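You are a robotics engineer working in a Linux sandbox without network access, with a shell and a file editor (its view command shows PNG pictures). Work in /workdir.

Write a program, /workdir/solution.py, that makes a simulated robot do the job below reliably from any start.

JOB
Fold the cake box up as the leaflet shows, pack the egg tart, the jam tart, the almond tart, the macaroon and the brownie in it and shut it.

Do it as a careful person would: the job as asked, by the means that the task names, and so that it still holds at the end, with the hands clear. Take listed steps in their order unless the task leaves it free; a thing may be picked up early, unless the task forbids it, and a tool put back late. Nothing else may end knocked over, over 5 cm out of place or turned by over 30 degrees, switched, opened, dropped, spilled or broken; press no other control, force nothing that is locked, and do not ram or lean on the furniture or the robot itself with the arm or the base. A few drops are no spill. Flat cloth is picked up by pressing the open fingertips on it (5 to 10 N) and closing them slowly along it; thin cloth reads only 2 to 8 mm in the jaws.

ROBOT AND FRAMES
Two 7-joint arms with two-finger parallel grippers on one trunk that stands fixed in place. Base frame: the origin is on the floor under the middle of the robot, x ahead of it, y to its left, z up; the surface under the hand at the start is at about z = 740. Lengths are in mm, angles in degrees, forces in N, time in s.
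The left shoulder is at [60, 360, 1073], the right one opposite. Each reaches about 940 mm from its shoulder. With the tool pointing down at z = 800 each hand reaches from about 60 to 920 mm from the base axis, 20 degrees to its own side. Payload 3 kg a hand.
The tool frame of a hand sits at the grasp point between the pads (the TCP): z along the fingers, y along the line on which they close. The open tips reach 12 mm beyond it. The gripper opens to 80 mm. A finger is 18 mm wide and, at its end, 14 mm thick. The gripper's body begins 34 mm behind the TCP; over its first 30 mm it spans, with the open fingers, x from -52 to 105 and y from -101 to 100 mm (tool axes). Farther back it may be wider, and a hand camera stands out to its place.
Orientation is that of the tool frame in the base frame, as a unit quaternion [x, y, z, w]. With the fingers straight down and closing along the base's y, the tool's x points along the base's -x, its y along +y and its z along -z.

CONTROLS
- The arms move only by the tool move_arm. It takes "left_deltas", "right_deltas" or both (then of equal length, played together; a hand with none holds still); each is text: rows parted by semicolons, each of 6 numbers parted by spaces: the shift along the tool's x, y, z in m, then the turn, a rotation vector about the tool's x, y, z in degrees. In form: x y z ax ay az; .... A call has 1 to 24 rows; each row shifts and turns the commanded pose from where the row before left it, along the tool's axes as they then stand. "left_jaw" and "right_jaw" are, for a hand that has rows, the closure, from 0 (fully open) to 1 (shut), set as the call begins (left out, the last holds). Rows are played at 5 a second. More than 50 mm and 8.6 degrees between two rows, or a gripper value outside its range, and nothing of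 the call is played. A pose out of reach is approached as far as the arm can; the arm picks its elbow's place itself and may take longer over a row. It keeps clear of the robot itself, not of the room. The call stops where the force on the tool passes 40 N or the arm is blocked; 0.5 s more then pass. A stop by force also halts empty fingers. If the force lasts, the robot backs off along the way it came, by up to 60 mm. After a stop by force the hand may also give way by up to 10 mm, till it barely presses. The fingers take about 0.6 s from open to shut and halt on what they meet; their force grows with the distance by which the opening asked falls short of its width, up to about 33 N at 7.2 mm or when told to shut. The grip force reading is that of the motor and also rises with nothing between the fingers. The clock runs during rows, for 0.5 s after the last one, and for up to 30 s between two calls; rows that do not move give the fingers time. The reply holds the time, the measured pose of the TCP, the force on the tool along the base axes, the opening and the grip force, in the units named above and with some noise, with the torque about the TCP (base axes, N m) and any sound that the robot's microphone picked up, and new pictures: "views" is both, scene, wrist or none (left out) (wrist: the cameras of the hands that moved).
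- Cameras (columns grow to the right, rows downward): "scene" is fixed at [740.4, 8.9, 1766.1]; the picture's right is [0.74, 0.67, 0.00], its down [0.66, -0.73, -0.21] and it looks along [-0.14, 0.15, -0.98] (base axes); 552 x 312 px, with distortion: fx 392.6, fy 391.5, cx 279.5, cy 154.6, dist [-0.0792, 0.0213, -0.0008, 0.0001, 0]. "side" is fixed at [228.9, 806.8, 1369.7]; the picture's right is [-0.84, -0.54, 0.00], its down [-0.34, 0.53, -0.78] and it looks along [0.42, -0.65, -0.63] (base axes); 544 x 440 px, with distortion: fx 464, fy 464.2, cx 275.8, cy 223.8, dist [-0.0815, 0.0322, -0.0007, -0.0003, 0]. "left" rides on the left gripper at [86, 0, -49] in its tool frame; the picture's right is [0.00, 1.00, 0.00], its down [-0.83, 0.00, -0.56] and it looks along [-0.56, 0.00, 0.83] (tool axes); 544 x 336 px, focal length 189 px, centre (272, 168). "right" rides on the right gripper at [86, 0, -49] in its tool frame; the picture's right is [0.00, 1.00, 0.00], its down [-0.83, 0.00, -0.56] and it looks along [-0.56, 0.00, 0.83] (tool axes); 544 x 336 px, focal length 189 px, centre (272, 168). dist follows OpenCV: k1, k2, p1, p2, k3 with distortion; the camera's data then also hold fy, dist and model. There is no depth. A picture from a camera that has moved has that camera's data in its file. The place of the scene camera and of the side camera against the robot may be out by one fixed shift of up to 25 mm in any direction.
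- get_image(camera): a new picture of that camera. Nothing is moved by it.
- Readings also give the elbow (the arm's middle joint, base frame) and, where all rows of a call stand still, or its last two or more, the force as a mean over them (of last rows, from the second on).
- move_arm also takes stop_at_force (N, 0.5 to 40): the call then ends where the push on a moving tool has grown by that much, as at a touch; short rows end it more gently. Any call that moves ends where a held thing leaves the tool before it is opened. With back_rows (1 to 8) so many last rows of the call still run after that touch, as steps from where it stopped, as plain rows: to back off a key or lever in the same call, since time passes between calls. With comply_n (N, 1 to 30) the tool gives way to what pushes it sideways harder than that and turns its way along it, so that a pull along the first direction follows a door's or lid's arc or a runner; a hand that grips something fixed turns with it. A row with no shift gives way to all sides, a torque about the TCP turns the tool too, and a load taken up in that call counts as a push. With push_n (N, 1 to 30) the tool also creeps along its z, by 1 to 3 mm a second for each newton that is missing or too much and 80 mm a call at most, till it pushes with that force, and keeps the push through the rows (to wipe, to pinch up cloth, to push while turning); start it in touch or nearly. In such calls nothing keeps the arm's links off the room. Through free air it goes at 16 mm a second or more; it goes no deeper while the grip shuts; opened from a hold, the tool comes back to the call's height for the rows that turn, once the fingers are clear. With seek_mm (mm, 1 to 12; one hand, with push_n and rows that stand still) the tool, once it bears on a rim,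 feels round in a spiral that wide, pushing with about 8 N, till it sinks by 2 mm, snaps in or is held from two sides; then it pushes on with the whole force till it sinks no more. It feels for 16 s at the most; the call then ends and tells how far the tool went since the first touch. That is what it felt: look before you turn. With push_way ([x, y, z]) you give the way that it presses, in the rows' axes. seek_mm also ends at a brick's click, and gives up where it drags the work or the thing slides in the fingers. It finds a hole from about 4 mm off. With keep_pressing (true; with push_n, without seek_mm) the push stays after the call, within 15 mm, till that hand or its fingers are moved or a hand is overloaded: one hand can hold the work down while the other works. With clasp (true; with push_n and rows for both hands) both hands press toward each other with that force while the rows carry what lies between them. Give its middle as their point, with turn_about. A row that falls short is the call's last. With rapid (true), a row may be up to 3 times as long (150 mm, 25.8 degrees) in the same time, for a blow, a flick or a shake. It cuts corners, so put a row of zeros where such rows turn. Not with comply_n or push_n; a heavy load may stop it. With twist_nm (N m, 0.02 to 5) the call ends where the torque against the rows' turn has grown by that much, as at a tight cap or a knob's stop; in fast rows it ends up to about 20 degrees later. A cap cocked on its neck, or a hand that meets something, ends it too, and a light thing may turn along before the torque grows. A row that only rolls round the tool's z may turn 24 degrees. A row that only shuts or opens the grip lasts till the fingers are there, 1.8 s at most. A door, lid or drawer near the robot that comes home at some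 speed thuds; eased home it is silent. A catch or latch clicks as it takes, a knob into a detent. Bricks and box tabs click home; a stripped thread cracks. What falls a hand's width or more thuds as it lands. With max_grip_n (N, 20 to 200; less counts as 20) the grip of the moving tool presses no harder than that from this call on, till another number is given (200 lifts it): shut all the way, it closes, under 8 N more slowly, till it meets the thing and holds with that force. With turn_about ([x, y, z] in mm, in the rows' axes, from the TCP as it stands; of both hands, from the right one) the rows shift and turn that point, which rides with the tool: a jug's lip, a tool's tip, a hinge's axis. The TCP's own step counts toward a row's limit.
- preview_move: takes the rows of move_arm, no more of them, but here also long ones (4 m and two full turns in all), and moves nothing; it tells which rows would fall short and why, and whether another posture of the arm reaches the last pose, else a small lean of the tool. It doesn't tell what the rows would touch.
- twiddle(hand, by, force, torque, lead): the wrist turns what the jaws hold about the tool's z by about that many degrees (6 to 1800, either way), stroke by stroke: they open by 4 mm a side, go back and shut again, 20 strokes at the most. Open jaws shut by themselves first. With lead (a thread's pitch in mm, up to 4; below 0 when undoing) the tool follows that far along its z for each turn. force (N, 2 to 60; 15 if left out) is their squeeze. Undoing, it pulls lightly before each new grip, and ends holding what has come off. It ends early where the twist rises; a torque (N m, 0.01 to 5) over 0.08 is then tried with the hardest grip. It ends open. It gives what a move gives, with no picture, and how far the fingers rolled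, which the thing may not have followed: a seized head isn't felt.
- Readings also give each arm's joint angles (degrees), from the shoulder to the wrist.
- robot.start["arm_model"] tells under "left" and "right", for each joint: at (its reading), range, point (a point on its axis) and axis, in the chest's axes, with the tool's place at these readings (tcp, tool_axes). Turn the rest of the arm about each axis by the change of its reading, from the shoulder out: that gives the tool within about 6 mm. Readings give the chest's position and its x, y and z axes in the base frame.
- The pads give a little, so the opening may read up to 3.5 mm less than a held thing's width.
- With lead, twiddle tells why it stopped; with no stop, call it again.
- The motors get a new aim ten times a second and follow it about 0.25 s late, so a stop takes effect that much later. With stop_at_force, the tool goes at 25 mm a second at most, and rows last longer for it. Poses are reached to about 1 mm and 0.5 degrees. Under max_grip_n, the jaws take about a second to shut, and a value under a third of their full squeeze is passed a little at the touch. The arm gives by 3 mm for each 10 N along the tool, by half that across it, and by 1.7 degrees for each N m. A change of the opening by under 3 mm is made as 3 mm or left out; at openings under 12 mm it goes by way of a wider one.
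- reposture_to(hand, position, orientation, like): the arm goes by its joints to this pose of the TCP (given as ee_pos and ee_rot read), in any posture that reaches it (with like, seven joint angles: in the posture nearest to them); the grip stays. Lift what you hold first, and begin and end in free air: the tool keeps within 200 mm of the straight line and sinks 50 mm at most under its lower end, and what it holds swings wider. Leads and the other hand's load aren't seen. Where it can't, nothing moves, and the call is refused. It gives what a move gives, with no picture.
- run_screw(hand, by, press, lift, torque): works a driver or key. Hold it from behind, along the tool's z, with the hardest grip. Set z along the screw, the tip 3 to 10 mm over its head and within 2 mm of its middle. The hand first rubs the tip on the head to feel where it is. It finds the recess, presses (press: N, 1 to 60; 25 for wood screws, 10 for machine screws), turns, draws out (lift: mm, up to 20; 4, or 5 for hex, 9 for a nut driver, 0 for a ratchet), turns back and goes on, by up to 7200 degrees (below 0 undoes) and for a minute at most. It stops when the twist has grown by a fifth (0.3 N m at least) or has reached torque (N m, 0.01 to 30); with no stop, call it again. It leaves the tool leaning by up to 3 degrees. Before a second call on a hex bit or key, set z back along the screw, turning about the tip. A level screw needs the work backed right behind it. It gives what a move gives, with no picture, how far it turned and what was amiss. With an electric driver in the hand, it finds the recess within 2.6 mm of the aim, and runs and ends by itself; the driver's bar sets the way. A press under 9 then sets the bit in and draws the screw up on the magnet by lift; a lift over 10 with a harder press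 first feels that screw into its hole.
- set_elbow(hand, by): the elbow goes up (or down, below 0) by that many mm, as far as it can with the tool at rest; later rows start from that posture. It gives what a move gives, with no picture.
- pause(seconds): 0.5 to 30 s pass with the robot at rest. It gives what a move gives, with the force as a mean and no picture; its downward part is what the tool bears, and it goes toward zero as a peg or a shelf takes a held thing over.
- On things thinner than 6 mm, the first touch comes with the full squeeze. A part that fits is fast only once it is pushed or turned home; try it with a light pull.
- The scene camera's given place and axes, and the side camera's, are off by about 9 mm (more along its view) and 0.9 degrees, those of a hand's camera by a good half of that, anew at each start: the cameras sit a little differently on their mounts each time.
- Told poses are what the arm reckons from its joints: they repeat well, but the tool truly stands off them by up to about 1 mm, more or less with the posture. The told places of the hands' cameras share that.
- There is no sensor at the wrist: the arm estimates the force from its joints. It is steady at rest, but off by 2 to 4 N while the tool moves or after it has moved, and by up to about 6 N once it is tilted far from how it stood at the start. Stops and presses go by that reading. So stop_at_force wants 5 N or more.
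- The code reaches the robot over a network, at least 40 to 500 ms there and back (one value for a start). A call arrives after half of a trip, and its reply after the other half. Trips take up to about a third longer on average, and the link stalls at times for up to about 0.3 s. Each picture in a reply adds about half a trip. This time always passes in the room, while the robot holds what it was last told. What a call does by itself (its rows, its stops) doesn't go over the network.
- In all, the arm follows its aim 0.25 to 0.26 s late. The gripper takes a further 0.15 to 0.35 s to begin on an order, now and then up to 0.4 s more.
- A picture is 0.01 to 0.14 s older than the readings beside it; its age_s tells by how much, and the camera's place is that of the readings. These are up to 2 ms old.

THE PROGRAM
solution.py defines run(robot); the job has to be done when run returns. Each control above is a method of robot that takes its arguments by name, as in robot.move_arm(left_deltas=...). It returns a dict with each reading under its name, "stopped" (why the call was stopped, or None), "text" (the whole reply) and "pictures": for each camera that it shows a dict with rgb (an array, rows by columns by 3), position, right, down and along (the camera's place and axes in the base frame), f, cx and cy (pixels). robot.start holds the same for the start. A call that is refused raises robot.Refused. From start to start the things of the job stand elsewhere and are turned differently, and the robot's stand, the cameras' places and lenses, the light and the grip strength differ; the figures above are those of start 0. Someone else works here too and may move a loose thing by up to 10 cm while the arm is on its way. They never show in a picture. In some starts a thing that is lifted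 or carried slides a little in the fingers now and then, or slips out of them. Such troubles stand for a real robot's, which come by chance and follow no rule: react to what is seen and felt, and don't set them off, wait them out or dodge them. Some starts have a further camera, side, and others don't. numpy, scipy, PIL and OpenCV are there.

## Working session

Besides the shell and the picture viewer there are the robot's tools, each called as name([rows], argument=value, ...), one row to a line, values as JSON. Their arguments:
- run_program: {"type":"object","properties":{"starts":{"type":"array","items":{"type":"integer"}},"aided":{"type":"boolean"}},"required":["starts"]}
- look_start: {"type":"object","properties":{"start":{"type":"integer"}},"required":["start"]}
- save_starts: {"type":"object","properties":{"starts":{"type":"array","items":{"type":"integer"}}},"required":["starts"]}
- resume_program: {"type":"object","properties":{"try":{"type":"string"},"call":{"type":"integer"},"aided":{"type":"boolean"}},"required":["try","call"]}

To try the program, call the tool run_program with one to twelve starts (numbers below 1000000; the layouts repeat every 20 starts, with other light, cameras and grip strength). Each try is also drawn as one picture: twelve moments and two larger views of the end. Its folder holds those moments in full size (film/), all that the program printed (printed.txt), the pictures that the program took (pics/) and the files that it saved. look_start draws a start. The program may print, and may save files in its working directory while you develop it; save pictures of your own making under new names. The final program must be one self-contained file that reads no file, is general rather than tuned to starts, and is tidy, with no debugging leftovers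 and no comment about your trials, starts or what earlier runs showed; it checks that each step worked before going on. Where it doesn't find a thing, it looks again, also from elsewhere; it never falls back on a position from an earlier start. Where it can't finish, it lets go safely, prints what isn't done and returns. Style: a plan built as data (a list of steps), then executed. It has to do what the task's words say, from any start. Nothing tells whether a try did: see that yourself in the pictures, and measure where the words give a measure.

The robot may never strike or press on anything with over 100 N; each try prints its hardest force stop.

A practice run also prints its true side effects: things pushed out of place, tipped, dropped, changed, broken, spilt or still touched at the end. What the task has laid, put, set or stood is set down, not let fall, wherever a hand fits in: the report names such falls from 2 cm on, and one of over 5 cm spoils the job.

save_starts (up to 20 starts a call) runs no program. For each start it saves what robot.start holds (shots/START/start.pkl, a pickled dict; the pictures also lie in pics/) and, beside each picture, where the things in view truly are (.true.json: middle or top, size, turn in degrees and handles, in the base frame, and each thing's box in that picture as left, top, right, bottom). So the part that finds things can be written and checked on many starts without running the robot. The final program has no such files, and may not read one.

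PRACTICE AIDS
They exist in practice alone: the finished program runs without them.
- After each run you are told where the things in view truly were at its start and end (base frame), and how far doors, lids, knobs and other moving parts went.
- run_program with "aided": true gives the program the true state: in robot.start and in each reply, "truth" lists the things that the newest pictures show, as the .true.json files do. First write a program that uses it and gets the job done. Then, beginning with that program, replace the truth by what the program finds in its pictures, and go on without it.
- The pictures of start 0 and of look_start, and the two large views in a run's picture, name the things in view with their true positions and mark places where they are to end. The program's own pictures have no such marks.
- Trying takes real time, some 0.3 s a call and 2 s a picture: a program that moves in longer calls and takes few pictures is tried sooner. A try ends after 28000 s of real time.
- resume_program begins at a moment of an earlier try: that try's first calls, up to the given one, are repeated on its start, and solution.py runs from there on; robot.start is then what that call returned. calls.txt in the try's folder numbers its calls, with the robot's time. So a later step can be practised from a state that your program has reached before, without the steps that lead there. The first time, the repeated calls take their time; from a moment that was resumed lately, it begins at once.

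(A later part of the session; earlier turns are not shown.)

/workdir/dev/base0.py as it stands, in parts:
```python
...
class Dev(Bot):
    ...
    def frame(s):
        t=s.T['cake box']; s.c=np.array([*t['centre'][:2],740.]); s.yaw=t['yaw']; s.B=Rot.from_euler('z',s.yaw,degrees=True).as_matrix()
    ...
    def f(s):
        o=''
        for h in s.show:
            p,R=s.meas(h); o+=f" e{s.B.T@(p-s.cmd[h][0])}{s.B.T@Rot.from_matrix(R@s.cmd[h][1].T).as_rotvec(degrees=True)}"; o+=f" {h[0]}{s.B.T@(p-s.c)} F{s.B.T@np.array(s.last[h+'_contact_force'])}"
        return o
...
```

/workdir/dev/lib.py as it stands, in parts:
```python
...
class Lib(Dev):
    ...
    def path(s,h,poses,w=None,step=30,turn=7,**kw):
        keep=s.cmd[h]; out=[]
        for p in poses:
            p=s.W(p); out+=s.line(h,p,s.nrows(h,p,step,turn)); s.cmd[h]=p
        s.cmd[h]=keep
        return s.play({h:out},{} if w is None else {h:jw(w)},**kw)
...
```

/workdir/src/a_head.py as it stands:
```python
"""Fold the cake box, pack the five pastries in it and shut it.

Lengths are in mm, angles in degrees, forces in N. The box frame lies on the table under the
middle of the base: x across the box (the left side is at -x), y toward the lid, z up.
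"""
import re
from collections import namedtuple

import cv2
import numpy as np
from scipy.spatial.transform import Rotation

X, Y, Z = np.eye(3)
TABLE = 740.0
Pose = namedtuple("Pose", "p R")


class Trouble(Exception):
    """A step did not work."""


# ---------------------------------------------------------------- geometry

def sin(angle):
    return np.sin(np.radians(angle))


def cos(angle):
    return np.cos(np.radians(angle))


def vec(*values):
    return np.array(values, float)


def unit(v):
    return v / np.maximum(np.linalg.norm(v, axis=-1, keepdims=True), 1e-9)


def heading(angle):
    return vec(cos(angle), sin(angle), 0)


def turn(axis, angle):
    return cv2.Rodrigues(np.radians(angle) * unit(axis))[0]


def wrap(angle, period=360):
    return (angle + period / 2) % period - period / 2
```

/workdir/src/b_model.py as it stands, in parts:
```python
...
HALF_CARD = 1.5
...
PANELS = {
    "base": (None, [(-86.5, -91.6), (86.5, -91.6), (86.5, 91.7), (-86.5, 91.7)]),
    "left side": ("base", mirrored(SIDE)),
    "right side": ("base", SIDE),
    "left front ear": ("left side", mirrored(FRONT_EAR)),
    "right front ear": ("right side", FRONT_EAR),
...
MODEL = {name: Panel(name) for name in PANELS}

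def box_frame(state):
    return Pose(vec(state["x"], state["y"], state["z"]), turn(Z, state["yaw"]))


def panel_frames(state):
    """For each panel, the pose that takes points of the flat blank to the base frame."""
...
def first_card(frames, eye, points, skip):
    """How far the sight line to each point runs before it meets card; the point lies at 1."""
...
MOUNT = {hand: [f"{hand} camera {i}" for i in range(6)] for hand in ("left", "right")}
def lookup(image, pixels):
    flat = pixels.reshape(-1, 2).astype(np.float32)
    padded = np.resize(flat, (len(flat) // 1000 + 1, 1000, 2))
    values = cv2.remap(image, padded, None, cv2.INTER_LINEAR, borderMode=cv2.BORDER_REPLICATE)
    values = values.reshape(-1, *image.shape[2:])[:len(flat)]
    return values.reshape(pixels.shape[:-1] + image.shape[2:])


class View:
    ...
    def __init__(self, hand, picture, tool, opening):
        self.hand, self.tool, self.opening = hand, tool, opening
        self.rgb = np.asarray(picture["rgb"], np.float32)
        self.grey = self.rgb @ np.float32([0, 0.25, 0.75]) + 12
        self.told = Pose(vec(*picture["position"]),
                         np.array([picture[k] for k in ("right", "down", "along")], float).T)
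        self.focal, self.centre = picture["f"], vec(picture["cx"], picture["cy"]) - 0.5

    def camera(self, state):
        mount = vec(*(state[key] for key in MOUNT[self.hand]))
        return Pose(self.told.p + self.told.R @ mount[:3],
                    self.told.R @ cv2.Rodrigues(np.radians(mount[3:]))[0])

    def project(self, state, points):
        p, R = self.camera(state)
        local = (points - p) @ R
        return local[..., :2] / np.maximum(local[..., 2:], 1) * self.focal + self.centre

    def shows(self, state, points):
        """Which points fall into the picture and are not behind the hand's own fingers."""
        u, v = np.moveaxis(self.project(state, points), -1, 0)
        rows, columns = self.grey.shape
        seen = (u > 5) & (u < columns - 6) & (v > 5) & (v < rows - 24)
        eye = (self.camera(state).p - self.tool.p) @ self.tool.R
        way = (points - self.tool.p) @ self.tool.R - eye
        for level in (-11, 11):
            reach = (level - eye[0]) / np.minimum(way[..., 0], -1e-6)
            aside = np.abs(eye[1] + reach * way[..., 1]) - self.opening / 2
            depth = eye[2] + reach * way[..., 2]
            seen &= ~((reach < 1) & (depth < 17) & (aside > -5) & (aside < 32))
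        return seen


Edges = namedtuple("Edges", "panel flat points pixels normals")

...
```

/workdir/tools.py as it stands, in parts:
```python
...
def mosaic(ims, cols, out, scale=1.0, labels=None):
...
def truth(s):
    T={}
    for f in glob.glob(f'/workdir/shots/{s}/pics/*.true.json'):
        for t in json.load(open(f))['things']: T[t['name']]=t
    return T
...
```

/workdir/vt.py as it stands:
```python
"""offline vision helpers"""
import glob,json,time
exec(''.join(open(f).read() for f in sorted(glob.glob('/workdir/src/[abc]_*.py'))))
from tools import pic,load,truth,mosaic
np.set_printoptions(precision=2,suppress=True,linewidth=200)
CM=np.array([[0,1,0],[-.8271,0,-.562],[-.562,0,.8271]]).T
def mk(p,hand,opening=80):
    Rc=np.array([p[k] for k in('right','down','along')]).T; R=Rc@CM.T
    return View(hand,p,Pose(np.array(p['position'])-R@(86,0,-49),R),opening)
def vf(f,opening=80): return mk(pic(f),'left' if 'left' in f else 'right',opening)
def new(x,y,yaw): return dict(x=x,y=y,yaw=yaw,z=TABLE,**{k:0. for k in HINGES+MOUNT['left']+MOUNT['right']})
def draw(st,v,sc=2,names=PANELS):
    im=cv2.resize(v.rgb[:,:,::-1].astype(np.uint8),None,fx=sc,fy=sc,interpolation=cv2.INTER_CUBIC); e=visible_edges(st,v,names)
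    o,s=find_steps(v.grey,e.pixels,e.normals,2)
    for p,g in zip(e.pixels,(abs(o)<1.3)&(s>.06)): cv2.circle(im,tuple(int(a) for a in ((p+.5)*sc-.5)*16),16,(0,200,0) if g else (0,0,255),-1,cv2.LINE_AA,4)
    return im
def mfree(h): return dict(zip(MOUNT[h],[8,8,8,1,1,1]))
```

View /workdir/tmp/a.png

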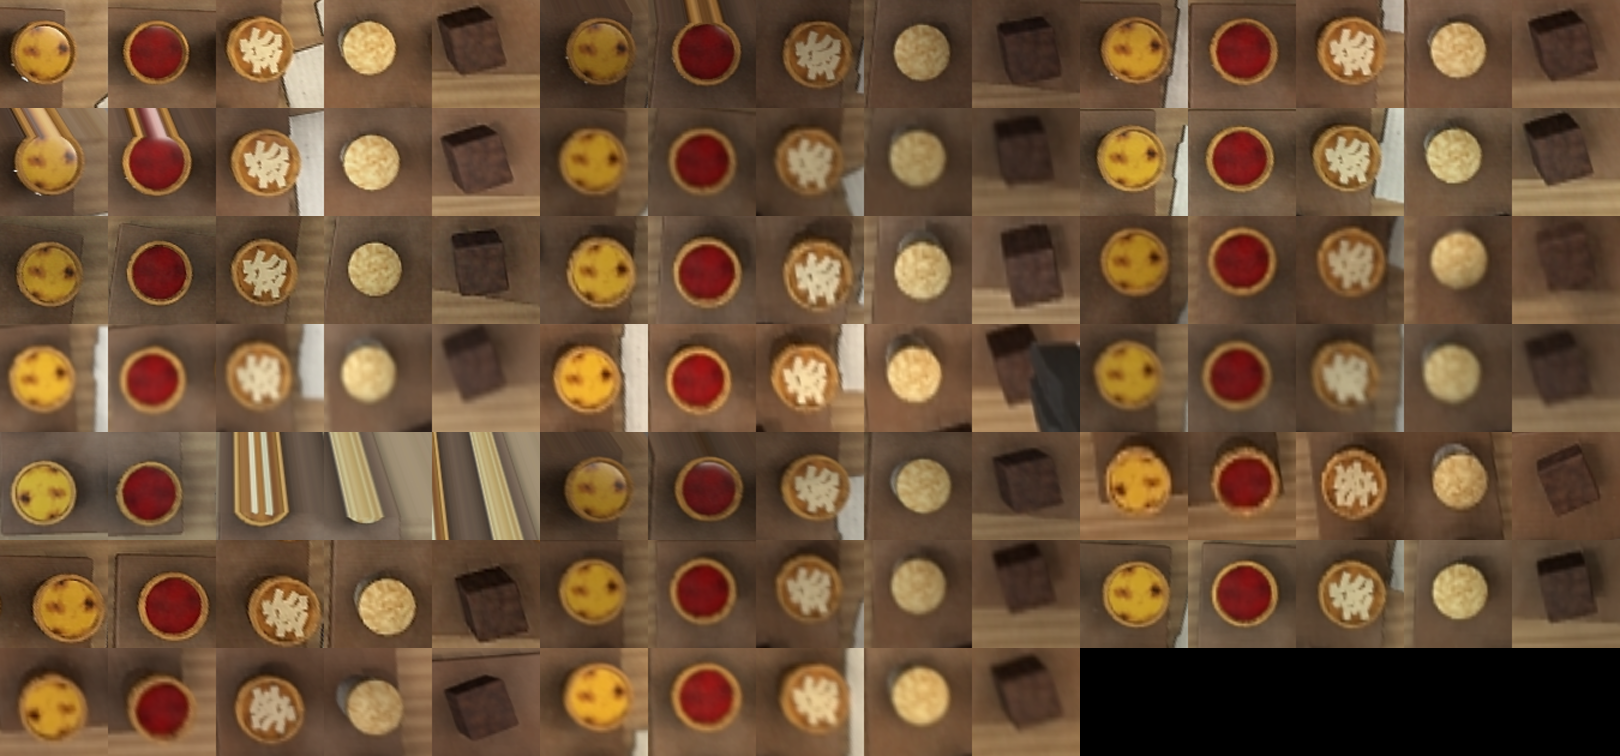

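```bash
cd /workdir; cat > tmp/t5.py <<'E'
import sys; sys.path.insert(0,'/workdir')
from vt import *
N=['egg tart','jam tart','almond tart','macaroon','brownie']
D={n:[] for n in N}
g=np.arange(-45,45.); G=np.stack(np.meshgrid(g,g,[0.],indexing='ij'),-1)[:,:,0]; r=np.linalg.norm(G,axis=-1)
for s in range(20):
    if s in(12,3,15): continue
    T=truth(s); v=vf(f'shots/{s}/pics/000_right.png'); st=new(0,0,0)
    ps=np.array([T[n]['centre'] for n in N]); c=ps[:4].mean(0)
    board=np.median(np.log(lookup(v.rgb,v.project(st,G[r<15]+(c[0],c[1],750)))+10),0)
    wood=np.median(np.log(lookup(v.rgb,v.project(st,G[r<30]+(c[0]-30,c[1]-150,740)))+10),0)
    print(s,board,wood-board)
    for n in N:
        z=np.median(np.log(lookup(v.rgb,v.project(st,G[r<13]+T[n]['centre']+11*Z))+10),0)
        D[n].append(z-board)
for n in N: d=np.array(D[n]); print(n,d.mean(0),d.std(0),d.min(0),d.max(0))
E
python3 tmp/t5.py; python3 - <<'E'
from tools import *
import glob,json
fs=[]
for d in ('042_start13','042_start17','042_start3','043_start3','044_start13','044_start37'):
    L=sorted(glob.glob(f'/workdir/runs/{d}/pics/*right.png')); print(d,len(L),[f[-13:-10] for f in L][:8]); fs+=[L[k] for k in (-7,-6,-14)] if len(L)>15 else L[-3:]
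mosaic([cv2.imread(f) for f in fs],3,'/workdir/tmp/a.png',0.8)
E
ls runs/044_start13/pics | head -8; ls runs/044_start13
```

```text
0 [4.9  4.63 4.34] [0.36 0.42 0.37]
1 [4.45 4.2  3.99] [0.5  0.54 0.48]
2 [4.84 4.58 4.34] [0.34 0.39 0.34]
4 [4.59 4.36 4.11] [0.4  0.43 0.39]
5 [4.86 4.67 4.43] [0.32 0.38 0.33]
6 [4.66 4.43 4.18] [0.48 0.54 0.51]
7 [4.73 4.53 4.32] [0.41 0.44 0.39]
8 [4.5  4.26 4.03] [0.61 0.64 0.56]
9 [4.89 4.66 4.43] [0.39 0.46 0.43]
10 [4.95 4.66 4.37] [0.33 0.39 0.36]
11 [4.62 4.41 4.19] [0.42 0.46 0.41]
13 [4.52 4.29 4.07] [0.49 0.53 0.46]
14 [4.59 4.3  4.  ] [0.37 0.45 0.47]
16 [4.69 4.43 4.18] [0.42 0.47 0.43]
17 [4.76 4.57 4.33] [0.41 0.45 0.41]
18 [4.73 4.47 4.2 ] [0.34 0.37 0.36]
19 [4.92 4.66 4.37] [0.3  0.33 0.25]
egg tart [ 0.58  0.54 -0.29] [0.08 0.08 0.09] [ 0.45  0.43 -0.38] [ 0.79  0.77 -0.01]
jam tart [ 0.1  -0.96 -0.73] [0.07 0.09 0.09] [-0.04 -1.07 -0.86] [ 0.29 -0.75 -0.55]
almond tart [0.6  0.73 0.73] [0.07 0.06 0.06] [0.5  0.64 0.63] [0.74 0.88 0.89]
macaroon [0.6  0.68 0.52] [0.09 0.08 0.07] [0.48 0.56 0.42] [0.76 0.83 0.68]
brownie [-0.31 -0.37 -0.3 ] [0.1  0.09 0.09] [-0.45 -0.48 -0.42] [-0.11 -0.19 -0.12]
042_start13 36 ['000', '003', '006', '011', '018', '024', '030', '036']
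042_start17 33 ['000', '003', '006', '011', '017', '023', '029', '035']
042_start3 34 ['000', '003', '007', '012', '018', '024', '031', '037']
043_start3 17 ['000', '003', '007', '031', '036', '039', '073', '078']
044_start13 37 ['000', '003', '007', '015', '023', '032', '040', '048']
044_start37 37 ['000', '003', '006', '015', '023', '031', '039', '047']
000_left.json
000_left.png
000_right.json
000_right.png
000_scene.json
000_scene.png
000_side.json
000_side.png
calls.txt
film
film.png
log.txt
pics
printed.txt
solution.py
```

View /workdir/tmp/a.png

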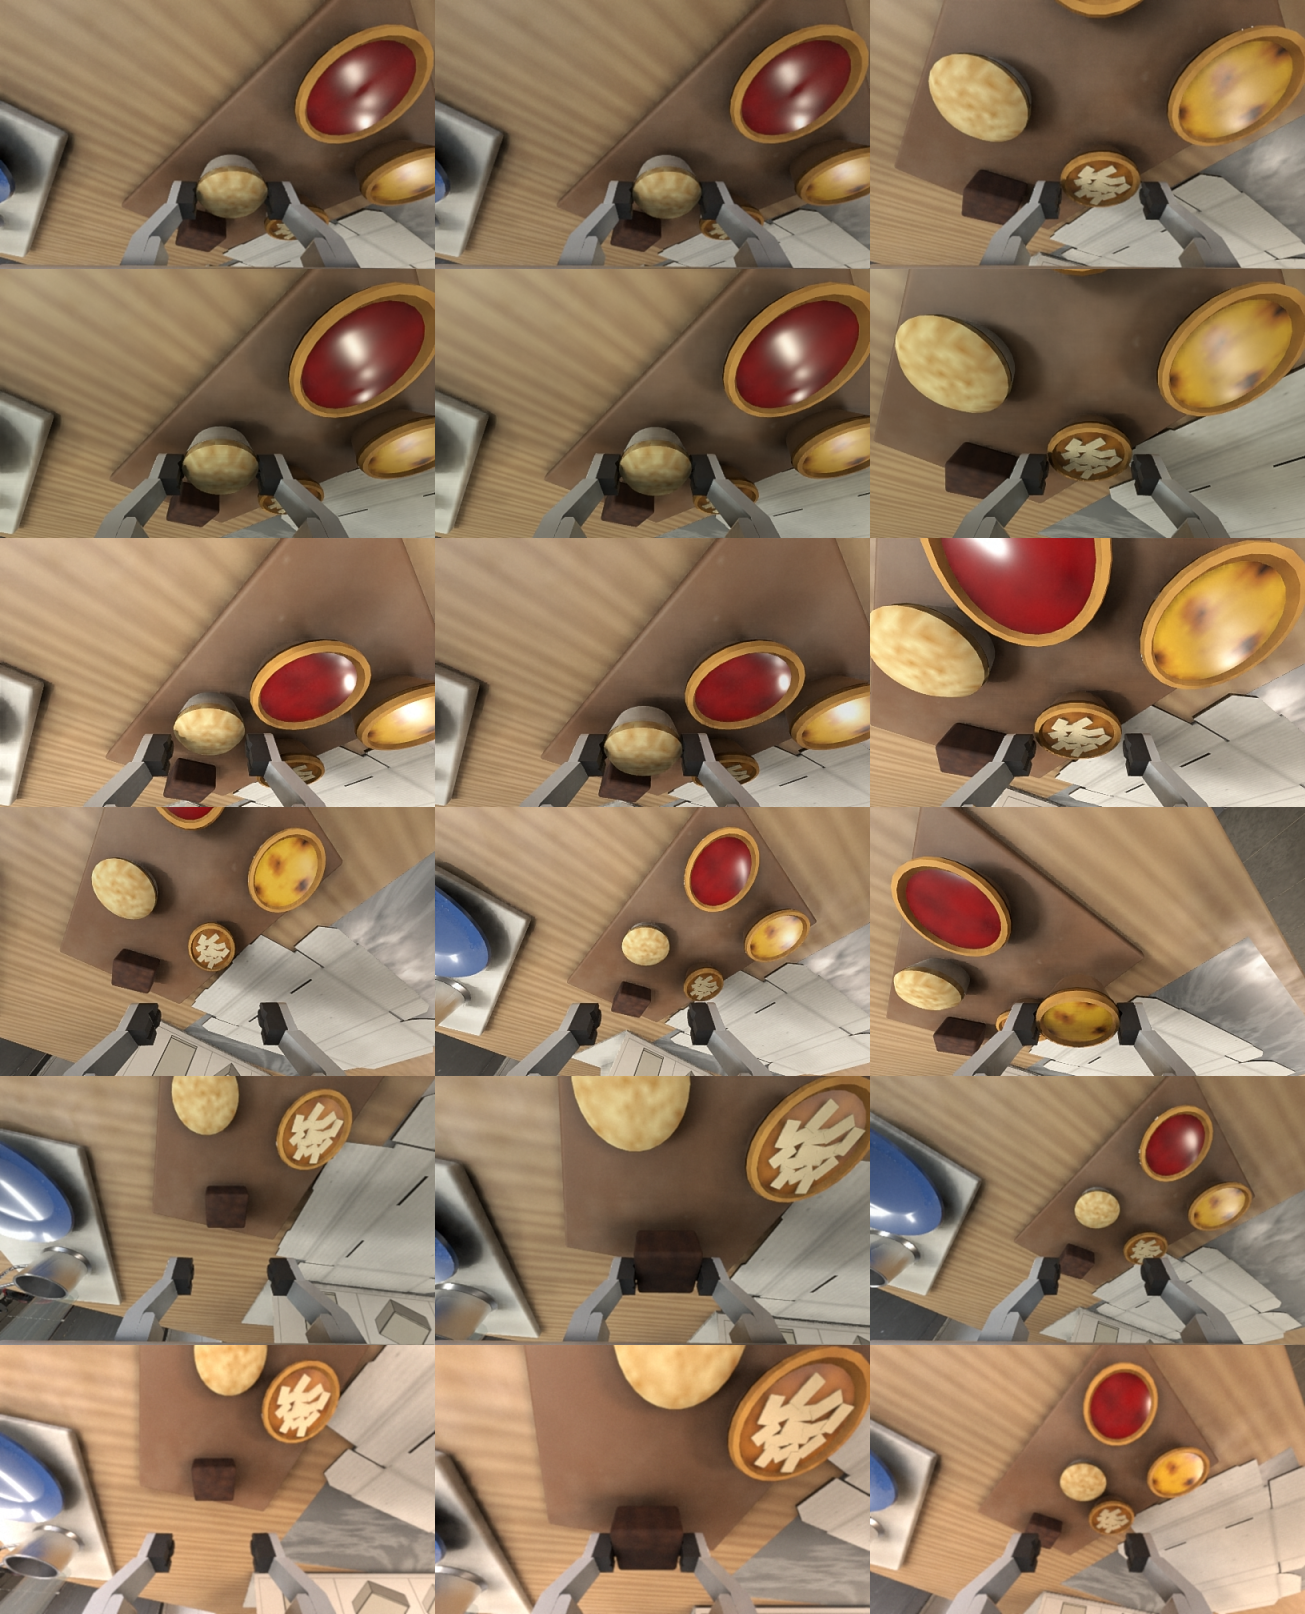

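```bash
cd /workdir; cp src/b_model.py tmp/b_model_old.py; python3 - <<'E'
s=open('src/b_model.py').read()
head=s[:s.index('Edges = namedtuple')]
head=head.replace("""        self.grey = self.rgb @ np.float32([0, 0.25, 0.75]) + 12
""","""        self.pale = self.rgb @ np.float32([0, 0.25, 0.75]) + 12
        self.golden = np.maximum(self.rgb @ np.float32([0.7, 0.5, -0.9]), 0) + 25
        self.dark = 4000 / (self.rgb @ np.float32([0.6, 0.4, 0]) + 12)
""").replace("self.grey.shape","self.pale.shape")
tail='''# A shape is a function of a state and a view. It gives the points at which an image of that view
# should fall along the normals; locate tells where these points lie for another state.
Edges = namedtuple("Edges", "image locate pixels normals")


def edges_in(state, view, image, locate, along, across):
    points = locate(state)
    pixels = view.project(state, points)
    normals = unit(view.project(state, points + along) - pixels)[:, ::-1] * (1, -1)
    side = np.sum(normals * (view.project(state, points + across) - pixels), axis=1)
    return Edges(image, locate, pixels, normals * np.sign(side)[:, None])


def card(names, outline_only=False):
    """The shape of these panels: their outline against the table, and their brown cut edges."""
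    def shape(state, view):
        frames, eye = panel_frames(state), view.camera(state).p
        flats, alongs, acrosses = {}, [], []
        for name in names:
            panel, (p, R) = MODEL[name], frames[name]
            face = np.repeat([1.0, -1.0], len(panel.points))[:, None]
            flat = np.tile(panel.points, (2, 1)) + face * HALF_CARD * Z
            points, outward = p + flat @ R.T, np.tile(panel.outward, (2, 1)) @ R.T
            along, sight = np.cross(R[:, 2], outward), unit(points - eye)
            facing = -np.sum(sight * face * R[:, 2], axis=1)
            cut_in_view = np.tile(panel.cut, 2) & (np.sum(sight * outward, axis=1) < -0.35)
            across = unit(np.cross(along, sight))
            darker = np.where(cut_in_view[:, None], -face * R[:, 2], outward)
            across *= np.sign(np.sum(across * darker, axis=1))[:, None]
            probes = np.concatenate([points + k * across for k in (0, 2.5, 5, -3)])
            here, near, far, behind = first_card(frames, eye, probes, name).reshape(4, -1)
            keep = (facing > 0.12) & np.isinf(near) & np.isinf(far)
            if not outline_only:
                keep |= cut_in_view & ((facing > 0.08) | np.isfinite(behind))
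            keep &= (here > 0.985) & view.shows(state, points)
            flats[name] = flat[keep]
            alongs.append(along[keep])
            acrosses.append(across[keep])

        def locate(trial):
            moved = panel_frames(trial)
            return np.vstack([moved[name].p + flats[name] @ moved[name].R.T for name in names])
        return edges_in(state, view, view.pale, locate, np.vstack(alongs), np.vstack(acrosses))
    return shape


def rigid_edges(state, view, image, points, outward):
    """The level edges of a rigid thing, given in its own frame."""
    p, R = frame_of(state)
    keep = view.shows(state, p + points @ R.T)

    def locate(trial):
        return frame_of(trial).p + points[keep] @ frame_of(trial).R.T
    across = outward[keep] @ R.T
    return edges_in(state, view, image, locate, np.cross(Z, across), across)


def find_steps(edges, span):
    """Along each normal: the offset of the likeliest fall in the image, and its relative size."""
    offsets = np.arange(-span - 1.5, span + 1.51, 0.5)
    spots = edges.pixels[:, None] + offsets[None, :, None] * edges.normals[:, None]
    tangent = (edges.normals[:, ::-1] * (1, -1))[:, None]
    profile = sum(lookup(edges.image, spots + k * tangent) for k in np.linspace(-3.5, 3.5, 6))
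    fall, level = profile[:, :-4] - profile[:, 4:], profile[:, :-4] + profile[:, 4:]
    offsets = offsets[2:-2]
    peak = (fall[:, 1:-1] >= fall[:, :-2]) & (fall[:, 1:-1] > fall[:, 2:])
    merit = (2 * fall / level)[:, 1:-1] * peak
    best = 1 + np.argmax(merit * np.exp(-0.5 * (offsets[1:-1] / span) ** 2), axis=1)
    rows = np.arange(len(spots))
    a, b, c = (fall[rows, best + k] for k in (-1, 0, 1))
    shift = np.clip(0.5 * (a - c) / np.minimum(a - 2 * b + c, -1e-6), -0.5, 0.5)
    return offsets[best] + 0.5 * shift, merit[rows, best - 1]


def search_place(state, view, shape, span, yaw_span):
    """Shift and turn the thing in the state to where its edges best match the picture."""
    edges = shape(state, view)
    slope = np.dstack(np.gradient(cv2.GaussianBlur(np.log(edges.image), (0, 0), 3))[::-1])
    centre, best = frame_of(state).p, (-np.inf, 0, 0, 0)
    stride = 1 + len(edges.pixels) // 160
    points, normals = edges.locate(state)[::stride] - centre, edges.normals[::stride]
    grid = np.arange(-span, span + 1, 6.0)
    shifts = np.stack(np.meshgrid(grid, grid, [0.0]), axis=-1).reshape(-1, 1, 3)
    for yaw in np.arange(-yaw_span, yaw_span + 1, 2.5):
        moved = centre + points @ turn(Z, yaw).T + shifts
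        turned = normals @ turn(Z, yaw)[:2, :2]
        fall = -np.sum(lookup(slope, view.project(state, moved)) * turned, axis=-1)
        merit = np.sum(np.clip(fall, -0.012, 0.035) * view.shows(state, moved), axis=1)
        best = max(best, (merit.max(), *shifts[merit.argmax(), 0, :2], yaw))
    for key, change in zip(("x", "y", "yaw"), best[1:]):
        state[key] += change


def search_values(state, views, shape, ranges, span=1.5):
    """Set these entries of the state to the values at which the shape best matches."""
    def merit(values):
        trial, total = {**state, **dict(zip(ranges, values))}, 0
        for view in views:
            offset, size = find_steps(shape(trial, view), span)
            total += np.sum(np.minimum(size, 0.4) * np.exp(-(offset / span) ** 2) - 0.08)
        return total
    state.update(zip(ranges, max(product(*ranges.values()), key=merit)))


def fit(state, views, shape, free, spans=(8, 4, 2, 2)):
    """Refine the free entries of the state (name: expected error) on the shape's edges."""
    keys, spread = list(free), vec(*free.values())
    prior = vec(*(state[key] for key in keys))
    for span in spans:
        edges = [shape(state, view) for view in views]
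        offset, size = np.hstack([find_steps(each, span) for each in edges])

        def misses(values):
            trial = {**state, **dict(zip(keys, values))}
            return np.hstack([np.sum((view.project(trial, e.locate(trial)) - e.pixels) * e.normals, 1)
                              for view, e in zip(views, edges)]) - offset

        values = vec(*(state[key] for key in keys))
        miss, trust = misses(values), np.clip((size - 0.04) / 0.12, 0, 1)
        jacobian = np.array([misses(values + d) - miss for d in 0.01 * np.eye(len(keys))]).T / 0.01
        step = np.zeros(len(keys))
        for scale in span * vec(1, 0.6, 0.4, 0.3, 0.25, 0.25):
            weight = trust / (1 + ((miss + jacobian @ step) / scale) ** 2) ** 2
            step = -np.linalg.solve(jacobian.T * weight @ jacobian + np.diag(spread ** -2),
                                    jacobian.T * weight @ miss + (values - prior) / spread ** 2)
        state.update(zip(keys, values + step))


def agreement(state, views, shape, least=20):
    """The share of the shape's expected edge points that the pictures show."""
    offset, size = np.hstack([find_steps(shape(state, view), 2) for view in views])
    return np.sum((np.abs(offset) < 1.3) & (size > 0.06)) / max(len(size), least)

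'''
s=(head+tail).replace('box_frame','frame_of')
open('src/b_model.py','w').write(s)
a=open('src/a_head.py').read().replace("import re\nfrom collections import namedtuple\n","from collections import namedtuple\nfrom itertools import product\n")
open('src/a_head.py','w').write(a)
v=open('vt.py').read()
v=v[:v.index('def draw')]+'''def draw(st,v,sc=2,shape=None,im=None):
    if im is None: im=cv2.resize(v.rgb[:,:,::-1].astype(np.uint8),None,fx=sc,fy=sc,interpolation=cv2.INTER_CUBIC)
    e=(shape or card(PANELS))(st,v); o,s=find_steps(e,2)
    for p,g in zip(e.pixels,(abs(o)<1.3)&(s>.06)): cv2.circle(im,tuple(int(a) for a in ((p+.5)*sc-.5)*16),16,(0,200,0) if g else (255,0,255),-1,cv2.LINE_AA,4)
    return im
def mfree(h): return dict(zip(MOUNT[h],[8,8,8,1,1,1]))
'''
open('vt.py','w').write(v)
E
cat > src/c_scene.py <<'E'

# ---------------------------------------------------------------- the table's edge and the pastries

def table_edge(state, view):
    along = np.arange(-300.0, 301, 8)[:, None] * Y
    return rigid_edges(state, view, view.golden, along, np.tile(-X, (len(along), 1)))


def find_table_edge(state, views):
    """The table's near edge as a state: a point of it and its turn against the base's y."""
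    edge = {**state, "yaw": 0.0}
    ranges = {"x": np.arange(250, state["x"] - 60, 5.0), "yaw": (-4, -2, 0, 2, 4)}
    search_values(edge, views, table_edge, ranges, span=5)
    fit(edge, views, table_edge, {"x": 10, "yaw": 2})
    if agreement(edge, views, table_edge) < 0.6:
        raise Trouble("the table's edge is not to be seen")
    return edge


# A tint is log(red / green) and log(red / blue); a pastry has one at its middle and one around it.
# The slot is its place in the box and the direction in which the jaws close there.
Pastry = namedtuple("Pastry", "width height grip tints slot")
PASTRIES = {
    "egg tart": Pastry(55, 21, 49.5, ((0.27, 1.25), (0.3, 1.3)), (43, 14, 73)),
    "jam tart": Pastry(55, 21, 49.5, ((1.2, 1.25), (1.15, 1.25)), (-4, 52, 5)),
    "almond tart": Pastry(55, 21, 49.5, ((0.14, 0.45), (0.42, 1.15)), (-43, 5, 95)),
    "macaroon": Pastry(45, 18, 43, ((0.17, 0.62), (0.18, 0.65)), (-28, -50, 0)),
    "brownie": Pastry(42, 22, 39.5, ((0.3, 0.45), (0.3, 0.45)), (31, -42, 152)),
}
BOARD = TABLE + 10
CIRCLE = np.array([heading(angle) for angle in range(0, 360, 10)])


def outline(name):
    """The shape of a pastry whose foot is in the state: its rim, or the brownie's silhouette."""
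    width, height = PASTRIES[name][:2]

    def rim(state, view):
        return rigid_edges(state, view, view.golden, width / 2 * CIRCLE + height * Z, CIRCLE)

    def block(state, view):
        p, R = frame_of(state)
        outward = np.repeat(CIRCLE[::9], 9, axis=0)
        points = width / 2 * outward + np.tile(np.linspace(-16, 16, 9), 4)[:, None] * np.cross(Z, outward)
        hidden = outward @ R.T @ (view.camera(state).p - p) < width / 2
        return rigid_edges(state, view, view.dark, points + np.outer(hidden, height * Z), outward)
    return block if name == "brownie" else rim


def likeness(state, view, name, feet):
    """How well the colours and the contrast around each foot point suit the pastry, 0 to 1."""
    width, height, _, tints, _ = PASTRIES[name]
    logs = np.log(view.rgb + 10)
    tint = logs[..., :1] - logs[..., 1:]

    def ring(image, share):
        points = feet[:, None] + share * width / 2 * CIRCLE[::2] + height * Z
        return lookup(image, view.project(state, points))
    suits = view.shows(state, feet + height * Z) * 1.0
    for share, expected in zip((0.3, 0.7), tints):
        miss = (ring(tint, share) - expected) / vec(0.12 + 0.25 * expected[0], 0.2 + 0.2 * expected[1])
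        suits *= np.sqrt(np.mean(np.exp(-0.5 * np.sum(miss ** 2, axis=-1)), axis=1))
    image, inner, outer = (view.dark, 0.7, 1.9) if name == "brownie" else (view.golden, 0.9, 1.2)
    return suits * np.mean(np.clip(np.log(ring(image, inner) / ring(image, outer)) / 0.25, -0.5, 1), axis=1)


def find_pastry(state, view, name, around, span):
    """The pastry as a state, if the view shows it within span of the point around, else None."""
    grid = np.arange(-span, span + 1, 3.0)
    feet = around + np.stack(np.meshgrid(grid, grid, [0.0]), axis=-1).reshape(-1, 3)
    feet = feet[view.shows(state, feet + 20 * Z)]
    merit, shape, found = likeness(state, view, name, feet), outline(name), []
    while len(found) < 4 and np.max(merit, initial=0) > 0.25:
        foot = feet[merit.argmax()]
        pastry = {**state, "x": foot[0], "y": foot[1], "z": foot[2], "yaw": 0.0}
        if name == "brownie":
            near = np.arange(-9, 10, 4.5)
            search_values(pastry, [view], shape, {"x": foot[0] + near, "y": foot[1] + near,
                                                  "yaw": np.arange(0, 90, 11.25)}, span=4)
        fit(pastry, [view], shape, {"x": 8, "y": 8, "z": 1, "yaw": 10}, (6, 4, 3, 2))
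        found.append((agreement(pastry, [view], shape) * merit.max(), pastry))
        merit[np.linalg.norm(feet - foot, axis=1) < 25] = 0
    score, pastry = max(found, key=lambda entry: entry[0], default=(0, None))
    return pastry if score > 0.2 else None

E
cat > tmp/t6.py <<'E'
import sys; sys.path.insert(0,'/workdir')
from vt import *
src=open('/workdir/src/c_scene.py').read().replace("return pastry if score > 0.2 else None","return pastry,[round(f[0],2) for f in found]"); exec(src)
for s in range(20):
    T=truth(s); v=vf(f'shots/{s}/pics/000_right.png'); st=new(0,0,0); t0=time.time(); o=[]
    for n in PASTRIES:
        p,sc=find_pastry(st,v,n,vec(620,-120,BOARD),270)
        o.append(f"{np.round(vec(p['x'],p['y'])-T[n]['centre'][:2])}{sorted(sc)[::-1][:2]}".replace('np.float64','')+(f" yaw{wrap(p['yaw']-T[n]['yaw'],90):.0f}" if n=='brownie' else '') if p else 'None')
    print(s,*o,round(time.time()-t0,1))
E
python3 tmp/t6.py; cat tmp/pack2.out
```

```text
0 [-1. -7.][(0.58), (0.29)] [-1. -5.][(0.67)] [-3. -8.][(0.74)] [-3. -5.][(0.97), (0.2)] [-2. -7.][(0.54), (0.33)] yaw-1 1.0
1 [-3.  5.][(0.62), (0.28)] [-2.  3.][(0.64)] [0. 7.][(0.79)] [-1.  4.][(0.97), (0.15)] [3. 6.][(0.96), (0.47)] yaw-0 0.9
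2 [-3.  2.][(0.88), (0.31)] [-2.  2.][(0.89)] [-3.  2.][(0.82)] [-2.  2.][(0.97), (0.2)] [0. 3.][(0.91), (0.37)] yaw-4 1.1
3 [-1. -5.][(0.43), (0.26)] [-0. -5.][(0.54)] [ 0. -4.][(0.76), (0.18)] [ 1. -3.][(0.91), (0.19)] [ 3. -2.][(0.93), (0.41)] yaw-2 0.9
4 [-0. -0.][(0.81)] [-0.  0.][(0.8)] [ 0. -0.][(0.73)] [-0.  1.][(0.96), (0.23)] [-4.  1.][(0.68), (0.48)] yaw-11 1.1
5 [-3. -1.][(0.93)] [-3. -1.][(0.91)] [-3. -2.][(0.73)] [-3. -1.][(0.86), (0.2)] [-3. -1.][(0.8), (0.4)] yaw-8 1.0
6 [ 4. -3.][(0.92), (0.34)] [ 3. -2.][(0.82)] [ 3. -5.][(0.82)] [ 1. -2.][(0.95), (0.22)] [ 2. -3.][(0.92), (0.58)] yaw-3 1.1
7 [2. 6.][(0.94)] [2. 4.][(0.84)] [4. 6.][(0.62)] [5. 4.][(0.94), (0.15)] [8. 7.][(0.97), (0.57)] yaw-2 1.1
8 [-7.  0.][(0.87), (0.29)] [-7. -0.][(0.81)] [-7.  1.][(0.79)] [-7.  1.][(0.98), (0.2)] [-3.  2.][(0.83), (0.66)] yaw1 1.2
9 [  1. -10.][(0.94)] [ 2. -8.][(0.86)] [-1. -9.][(0.68)] [-0. -7.][(0.91), (0.16)] [ 1. -7.][(0.74), (0.38)] yaw-6 1.2
10 [ 2. -5.][(0.84), (0.29)] [ 3. -3.][(0.69)] [ 1. -4.][(0.81), (0.1)] [ 2. -1.][(0.97), (0.28)] [-196.   -5.][(0.42), (0.42)] yaw35 1.0
11 [-2. -4.][(0.83)] [-2. -5.][(0.87)] [-1. -4.][(0.54), (0.1)] [-1. -4.][(0.91), (0.21)] [-3. -2.][(0.74), (0.45)] yaw-8 1.2
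12 [ 6. -9.][(0.81)] [  7. -10.][(0.9)] None [ 94. -94.][(0.2), (0.11)] [130. -62.][(0.28), (0.22)] yaw-15 1.0
13 [3. 5.][(0.75)] [2. 6.][(0.79)] [1. 5.][(0.72)] [1. 7.][(0.94), (0.19)] [3. 7.][(0.52), (0.42)] yaw-1 1.0
14 [-3.  4.][(0.77), (0.36)] [-2.  3.][(0.55)] [-1.  3.][(0.85), (0.1)] [-0.  3.][(0.97), (0.24)] [1. 4.][(0.86), (0.5)] yaw-0 1.1
15 [11. 11.][(0.65), (0.23)] [10.  9.][(0.6)] [14. 11.][(0.52), (0.08)] [13. 10.][(0.97), (0.27)] [16. 11.][(0.9), (0.61)] yaw-1 1.0
16 [-2. -1.][(0.9), (0.26)] [-2.  1.][(0.71)] [-4. -1.][(0.77)] [-4.  1.][(0.96), (0.21)] [-2.  3.][(0.71), (0.48)] yaw-2 1.0
17 [0. 2.][(0.93), (0.26)] [-0.  2.][(0.87)] [1. 2.][(0.74)] [-0.  2.][(0.93), (0.19)] [2. 2.][(0.94), (0.49)] yaw-7 1.0
18 [ 7. -1.][(0.68), (0.27)] [6. 0.][(0.39)] [ 6. -0.][(0.79)] [7. 1.][(0.96), (0.17)] [8. 1.][(0.48), (0.44)] yaw0 0.9
19 [-4.  5.][(0.74), (0.27)] [-5.  4.][(0.83)] [-3.  4.][(0.72), (0.14)] [-3.  4.][(0.98), (0.23)] [3. 7.][(0.67), (0.34)] yaw-1 1.0
tttmb 5.8 [(-43, 5, 70), (40, 14, 113), (-6, 53, 8), (-28, -49, 158), (32, -44, 150)]
tttmb 5.5 [(43, 5, 70), (3, 50, 2), (-43, 11, 85), (29, -49, 0), (-32, -44, 28)]
tttmb 5.4 [(-12, -45, 7), (44, -22, 114), (-44, 6, 69), (24, 30, 169), (-31, 60, 0)]
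tttmb 5.4 [(-44, 6, 73), (-12, -45, 167), (44, -22, 67), (24, 30, 166), (-31, 60, 0)]
```

```bash
cd /workdir; cat > tmp/t7.py <<'E'
import sys; sys.path.insert(0,'/workdir')
from vt import *
ims=[]
def show(f,s):
    T=truth(s)['brownie']; v=vf(f,60); st=new(0,0,0)
    p=find_pastry(st,v,'brownie',vec(*T['centre'][:2],BOARD),30)
    if p is None: print(f,None); return
    im=draw(p,v,6,outline('brownie')); u=(v.project(p,frame_of(p).p+11*Z)*6).astype(int)
    ims.append(cv2.getRectSubPix(im,(400,400),(float(u[0]),float(u[1])))); print(f,np.round(vec(p['x'],p['y'])-T['centre'][:2]),round(wrap(p['yaw']-T['yaw'],90)),agreement(p,[v],outline('brownie')))
for s in (0,4,10,13,18,5,14,19): show(f'shots/{s}/pics/000_right.png',s)
for d,s in (('044_start13',13),('044_start37',17)):
    L=sorted(glob.glob(f'/workdir/runs/{d}/pics/*right.png')); show(L[-7],s); show(L[-14],s)
mosaic(ims,4,'tmp/a.png')
E
python3 tmp/t7.py
```

```text
shots/0/pics/000_right.png [-2. -7.] -1 0.5833333333333334
shots/4/pics/000_right.png [-4.  1.] -10 0.6944444444444444
shots/10/pics/000_right.png None
shots/13/pics/000_right.png [3. 7.] -1 0.5
shots/18/pics/000_right.png [8. 1.] 0 0.5
shots/5/pics/000_right.png [-2. -1.] -6 0.75
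shots/14/pics/000_right.png [0. 4.] 0 1.0
shots/19/pics/000_right.png [3. 7.] -1 0.75
/workdir/runs/044_start13/pics/225_right.png [-2.  9.] 0 0.6388888888888888
/workdir/runs/044_start13/pics/173_right.png [-15.   1.] -1 0.7777777777777778
/workdir/runs/044_start37/pics/222_right.png [ 5. -3.] 1 0.5833333333333334
/workdir/runs/044_start37/pics/170_right.png [-2. -4.] -8 0.5652173913043478
```

View /workdir/tmp/a.png

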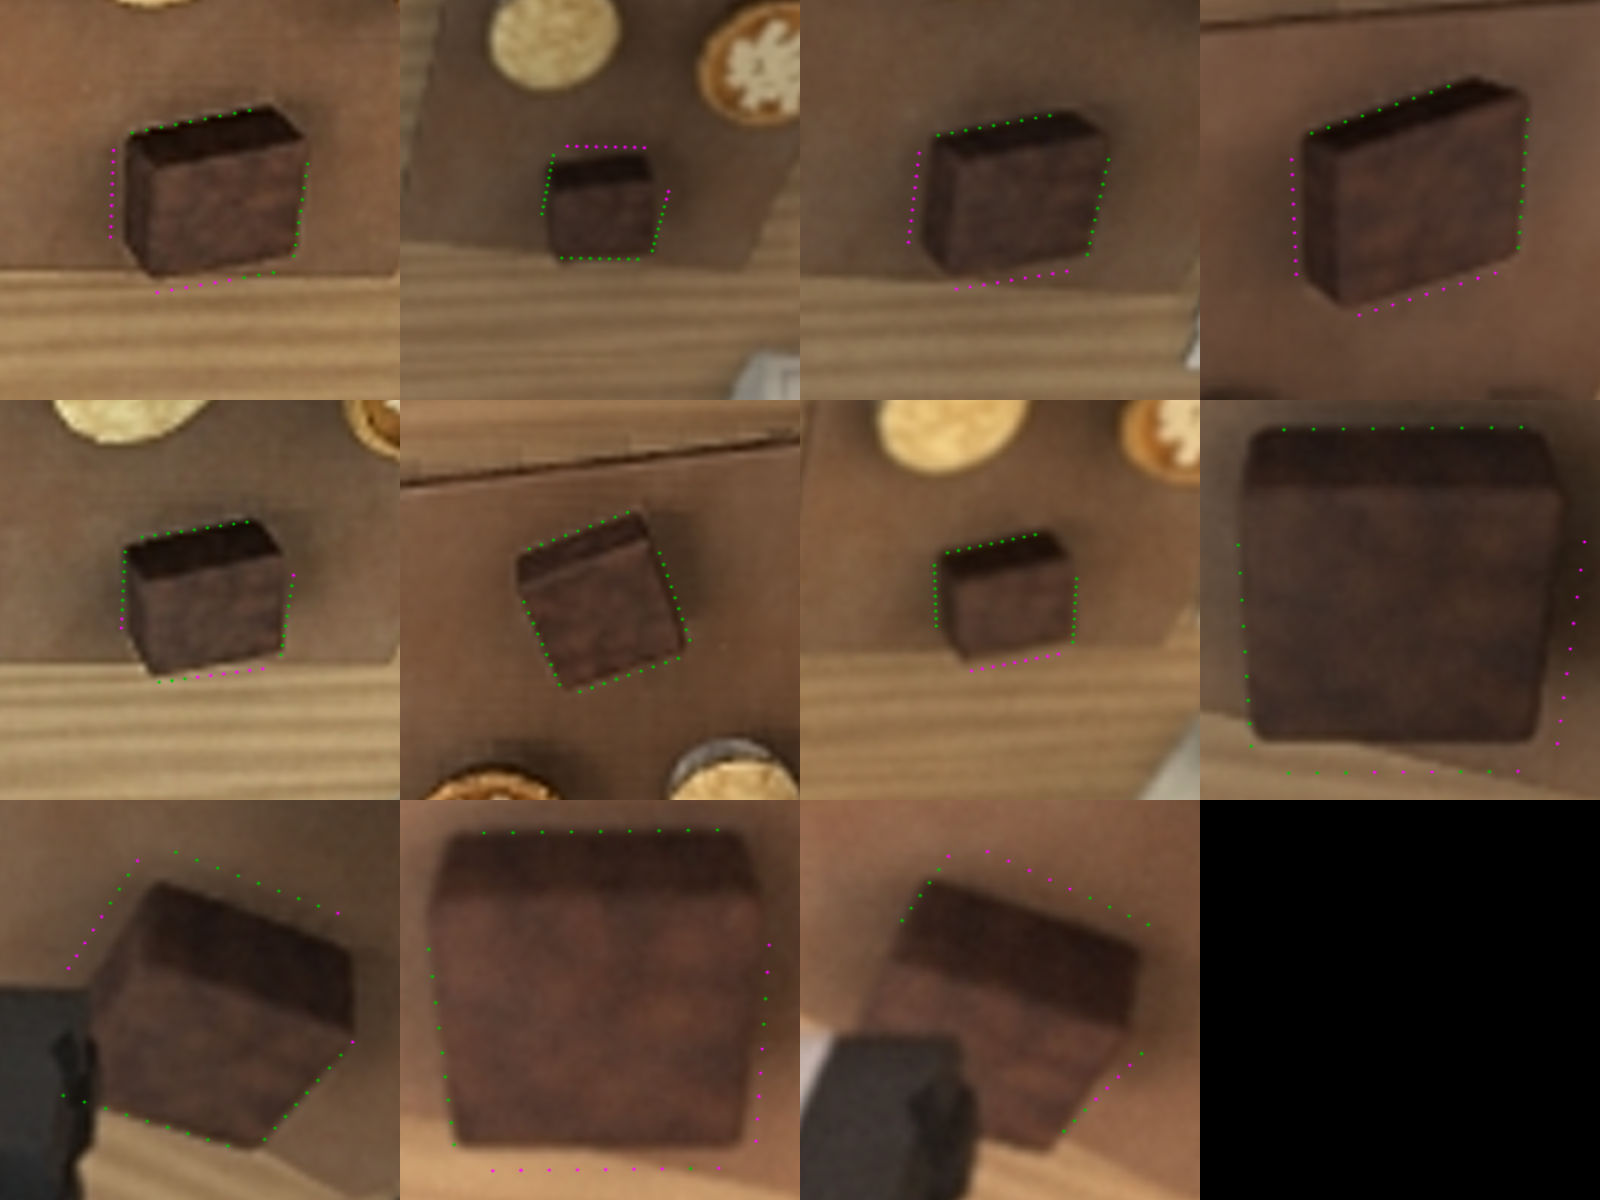

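```bash
cd /workdir; python3 - <<'E'
s=open('src/c_scene.py').read()
s=s.replace("""        points = width / 2 * outward + np.tile(np.linspace(-16, 16, 9), 4)[:, None] * np.cross(Z, outward)
        hidden = outward @ R.T @ (view.camera(state).p - p) < width / 2
        return rigid_edges(state, view, view.dark, points + np.outer(hidden, height * Z), outward)""",
"""        along = np.tile(np.linspace(-15, 15, 9), 4)[:, None] * np.cross(Z, outward)
        far_side = outward @ R.T @ (view.camera(state).p - p) < width / 2
        points = (width / 2 - 1) * outward + along + np.outer(np.where(far_side, height - 1, 1), Z)
        return rigid_edges(state, view, view.dark, points, outward)""")
s=s.replace("""    return suits * np.mean(np.clip(np.log(ring(image, inner) / ring(image, outer)) / 0.25, -0.5, 1), axis=1)""",
"""    contrast = np.log(ring(image, inner) / ring(image, outer))
    return suits * np.clip(np.percentile(contrast, 25, axis=1) / 0.2, 0, 1)""")
s=s.replace("""    def ring(image, share):
        points = feet[:, None] + share * width / 2 * CIRCLE[::2] + height * Z""","""    def ring(image, share):
        points = feet[:, None] + share * width / 2 * CIRCLE[::2] + level * Z""")
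s=s.replace("""    logs = np.log(view.rgb + 10)
""","""    image, inner, outer, level = ((view.dark, 0.8, 1.8, height / 2) if name == "brownie"
                                  else (view.golden, 0.9, 1.2, height))
    logs = np.log(view.rgb + 10)
""").replace("""    image, inner, outer = (view.dark, 0.7, 1.9) if name == "brownie" else (view.golden, 0.9, 1.2)
""","")
open('src/c_scene.py','w').write(s)
E
python3 tmp/t6.py | sed 's/[()]//g'; python3 tmp/t7.py
```

```text
0 [-1. -7.][0.58, 0.33] [-1. -5.][0.67] [-3. -8.][0.79] [-3. -5.][0.97, 0.19] [-4. -6.][0.96, 0.4] yaw-1 1.1
1 [-3.  5.][0.64, 0.28] [-2.  3.][0.84] [0. 7.][0.79] [-1.  4.][0.97] [2. 5.][0.74, 0.49] yaw-0 1.1
2 [-3.  2.][0.9, 0.32] [-2.  2.][0.89] [-3.  2.][0.85] [-2.  2.][0.97] [-1.  2.][0.97, 0.58] yaw0 1.1
3 [-1. -5.][0.52, 0.26] [-0. -5.][0.7] [ 0. -4.][0.76, 0.2] [ 1. -3.][0.91, 0.32] [ 2. -2.][0.99, 0.55] yaw0 1.0
4 [-0. -0.][0.83] [-0.  0.][0.8] [ 0. -0.][0.73] [-0.  1.][0.96, 0.15] [-1.  1.][0.96, 0.61] yaw-7 1.2
5 [-3. -1.][0.94, 0.25] [-3. -1.][0.91] [-3. -2.][0.74] [-3. -1.][0.87] [-3. -1.][0.95, 0.87] yaw-2 1.1
6 [ 4. -3.][0.92, 0.39] [ 3. -2.][0.82] [ 3. -5.][0.84] [ 1. -2.][0.95, 0.16] [ 0. -3.][0.98, 0.6] yaw-1 1.1
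7 [2. 6.][0.94] [2. 4.][0.84] [4. 6.][0.67] [5. 4.][0.94] [8. 8.][0.99, 0.67] yaw-1 1.2
8 [-7.  0.][0.88, 0.3] [-7. -0.][0.81] [-7.  1.][0.79] [-7.  1.][0.98, 0.16] [-4.  0.][0.7, 0.63] yaw2 1.2
9 [  1. -10.][0.94] [ 2. -8.][0.86] [-1. -9.][0.68] [-0. -7.][0.91] [-3. -7.][0.91, 0.56] yaw-9 1.1
10 [ 2. -5.][0.86, 0.31] [ 3. -3.][0.69] [ 1. -4.][0.83] [ 2. -1.][0.97] [ 2. -2.][0.61, 0.53] yaw7 1.0
11 [-2. -4.][0.84] [-2. -5.][0.87] [-1. -4.][0.61] [-1. -4.][0.91] [ 0. -3.][0.93, 0.8] yaw-3 1.1
12 [ 6. -9.][0.85] [  7. -10.][0.9] None [ 94. -94.][0.23] [ 179. -297.][0.33, 0.31] yaw28 1.0
13 [3. 5.][0.79] [2. 6.][0.79] [1. 5.][0.75] [1. 7.][0.95, 0.22] [1. 8.][0.99, 0.55] yaw-2 1.0
14 [-3.  3.][0.77, 0.36] [-2.  3.][0.63] [-1.  3.][0.85] [-0.  3.][0.97, 0.17] [0. 2.][0.78, 0.63] yaw0 1.1
15 [11. 11.][0.65, 0.26] [10.  9.][0.6] [14. 11.][0.54] [13. 10.][0.97, 0.18] [15. 12.][0.82, 0.58] yaw-3 1.1
16 [-2. -1.][0.92, 0.27] [-2.  1.][0.71] [-4. -1.][0.79] [-4.  1.][0.96] [-5.  2.][0.96, 0.63] yaw-5 1.1
17 [0. 2.][0.93, 0.26] [-0.  2.][0.87] [0. 2.][0.75] [-0.  2.][0.94] [2. 1.][0.84, 0.61] yaw-2 1.1
18 [ 7. -1.][0.71, 0.27] [6. 0.][0.28] [ 6. -0.][0.79] [7. 1.][0.97, 0.14] [7. 2.][0.98, 0.42] yaw0 0.9
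19 [-4.  5.][0.78, 0.31] [-5.  4.][0.83] [-3.  4.][0.78, 0.11] [-3.  4.][0.98, 0.16] [-0.  7.][0.92, 0.53] yaw-2 1.1
shots/0/pics/000_right.png [-4. -6.] -1 1.0
shots/4/pics/000_right.png [-1.  1.] -7 0.9722222222222222
shots/10/pics/000_right.png None
shots/13/pics/000_right.png [1. 8.] -2 1.0
shots/18/pics/000_right.png [7. 2.] 0 1.0
shots/5/pics/000_right.png [-3. -1.] -2 0.9722222222222222
shots/14/pics/000_right.png [0. 2.] 0 0.8333333333333334
shots/19/pics/000_right.png [0. 7.] -2 1.0
/workdir/runs/044_start13/pics/225_right.png [-3.  8.] 0 0.6666666666666666
/workdir/runs/044_start13/pics/173_right.png [-10.   4.] -1 0.7777777777777778
/workdir/runs/044_start37/pics/222_right.png [ 4. -5.] 1 0.8611111111111112
/workdir/runs/044_start37/pics/170_right.png [ 5. -3.] -1 1.0
```

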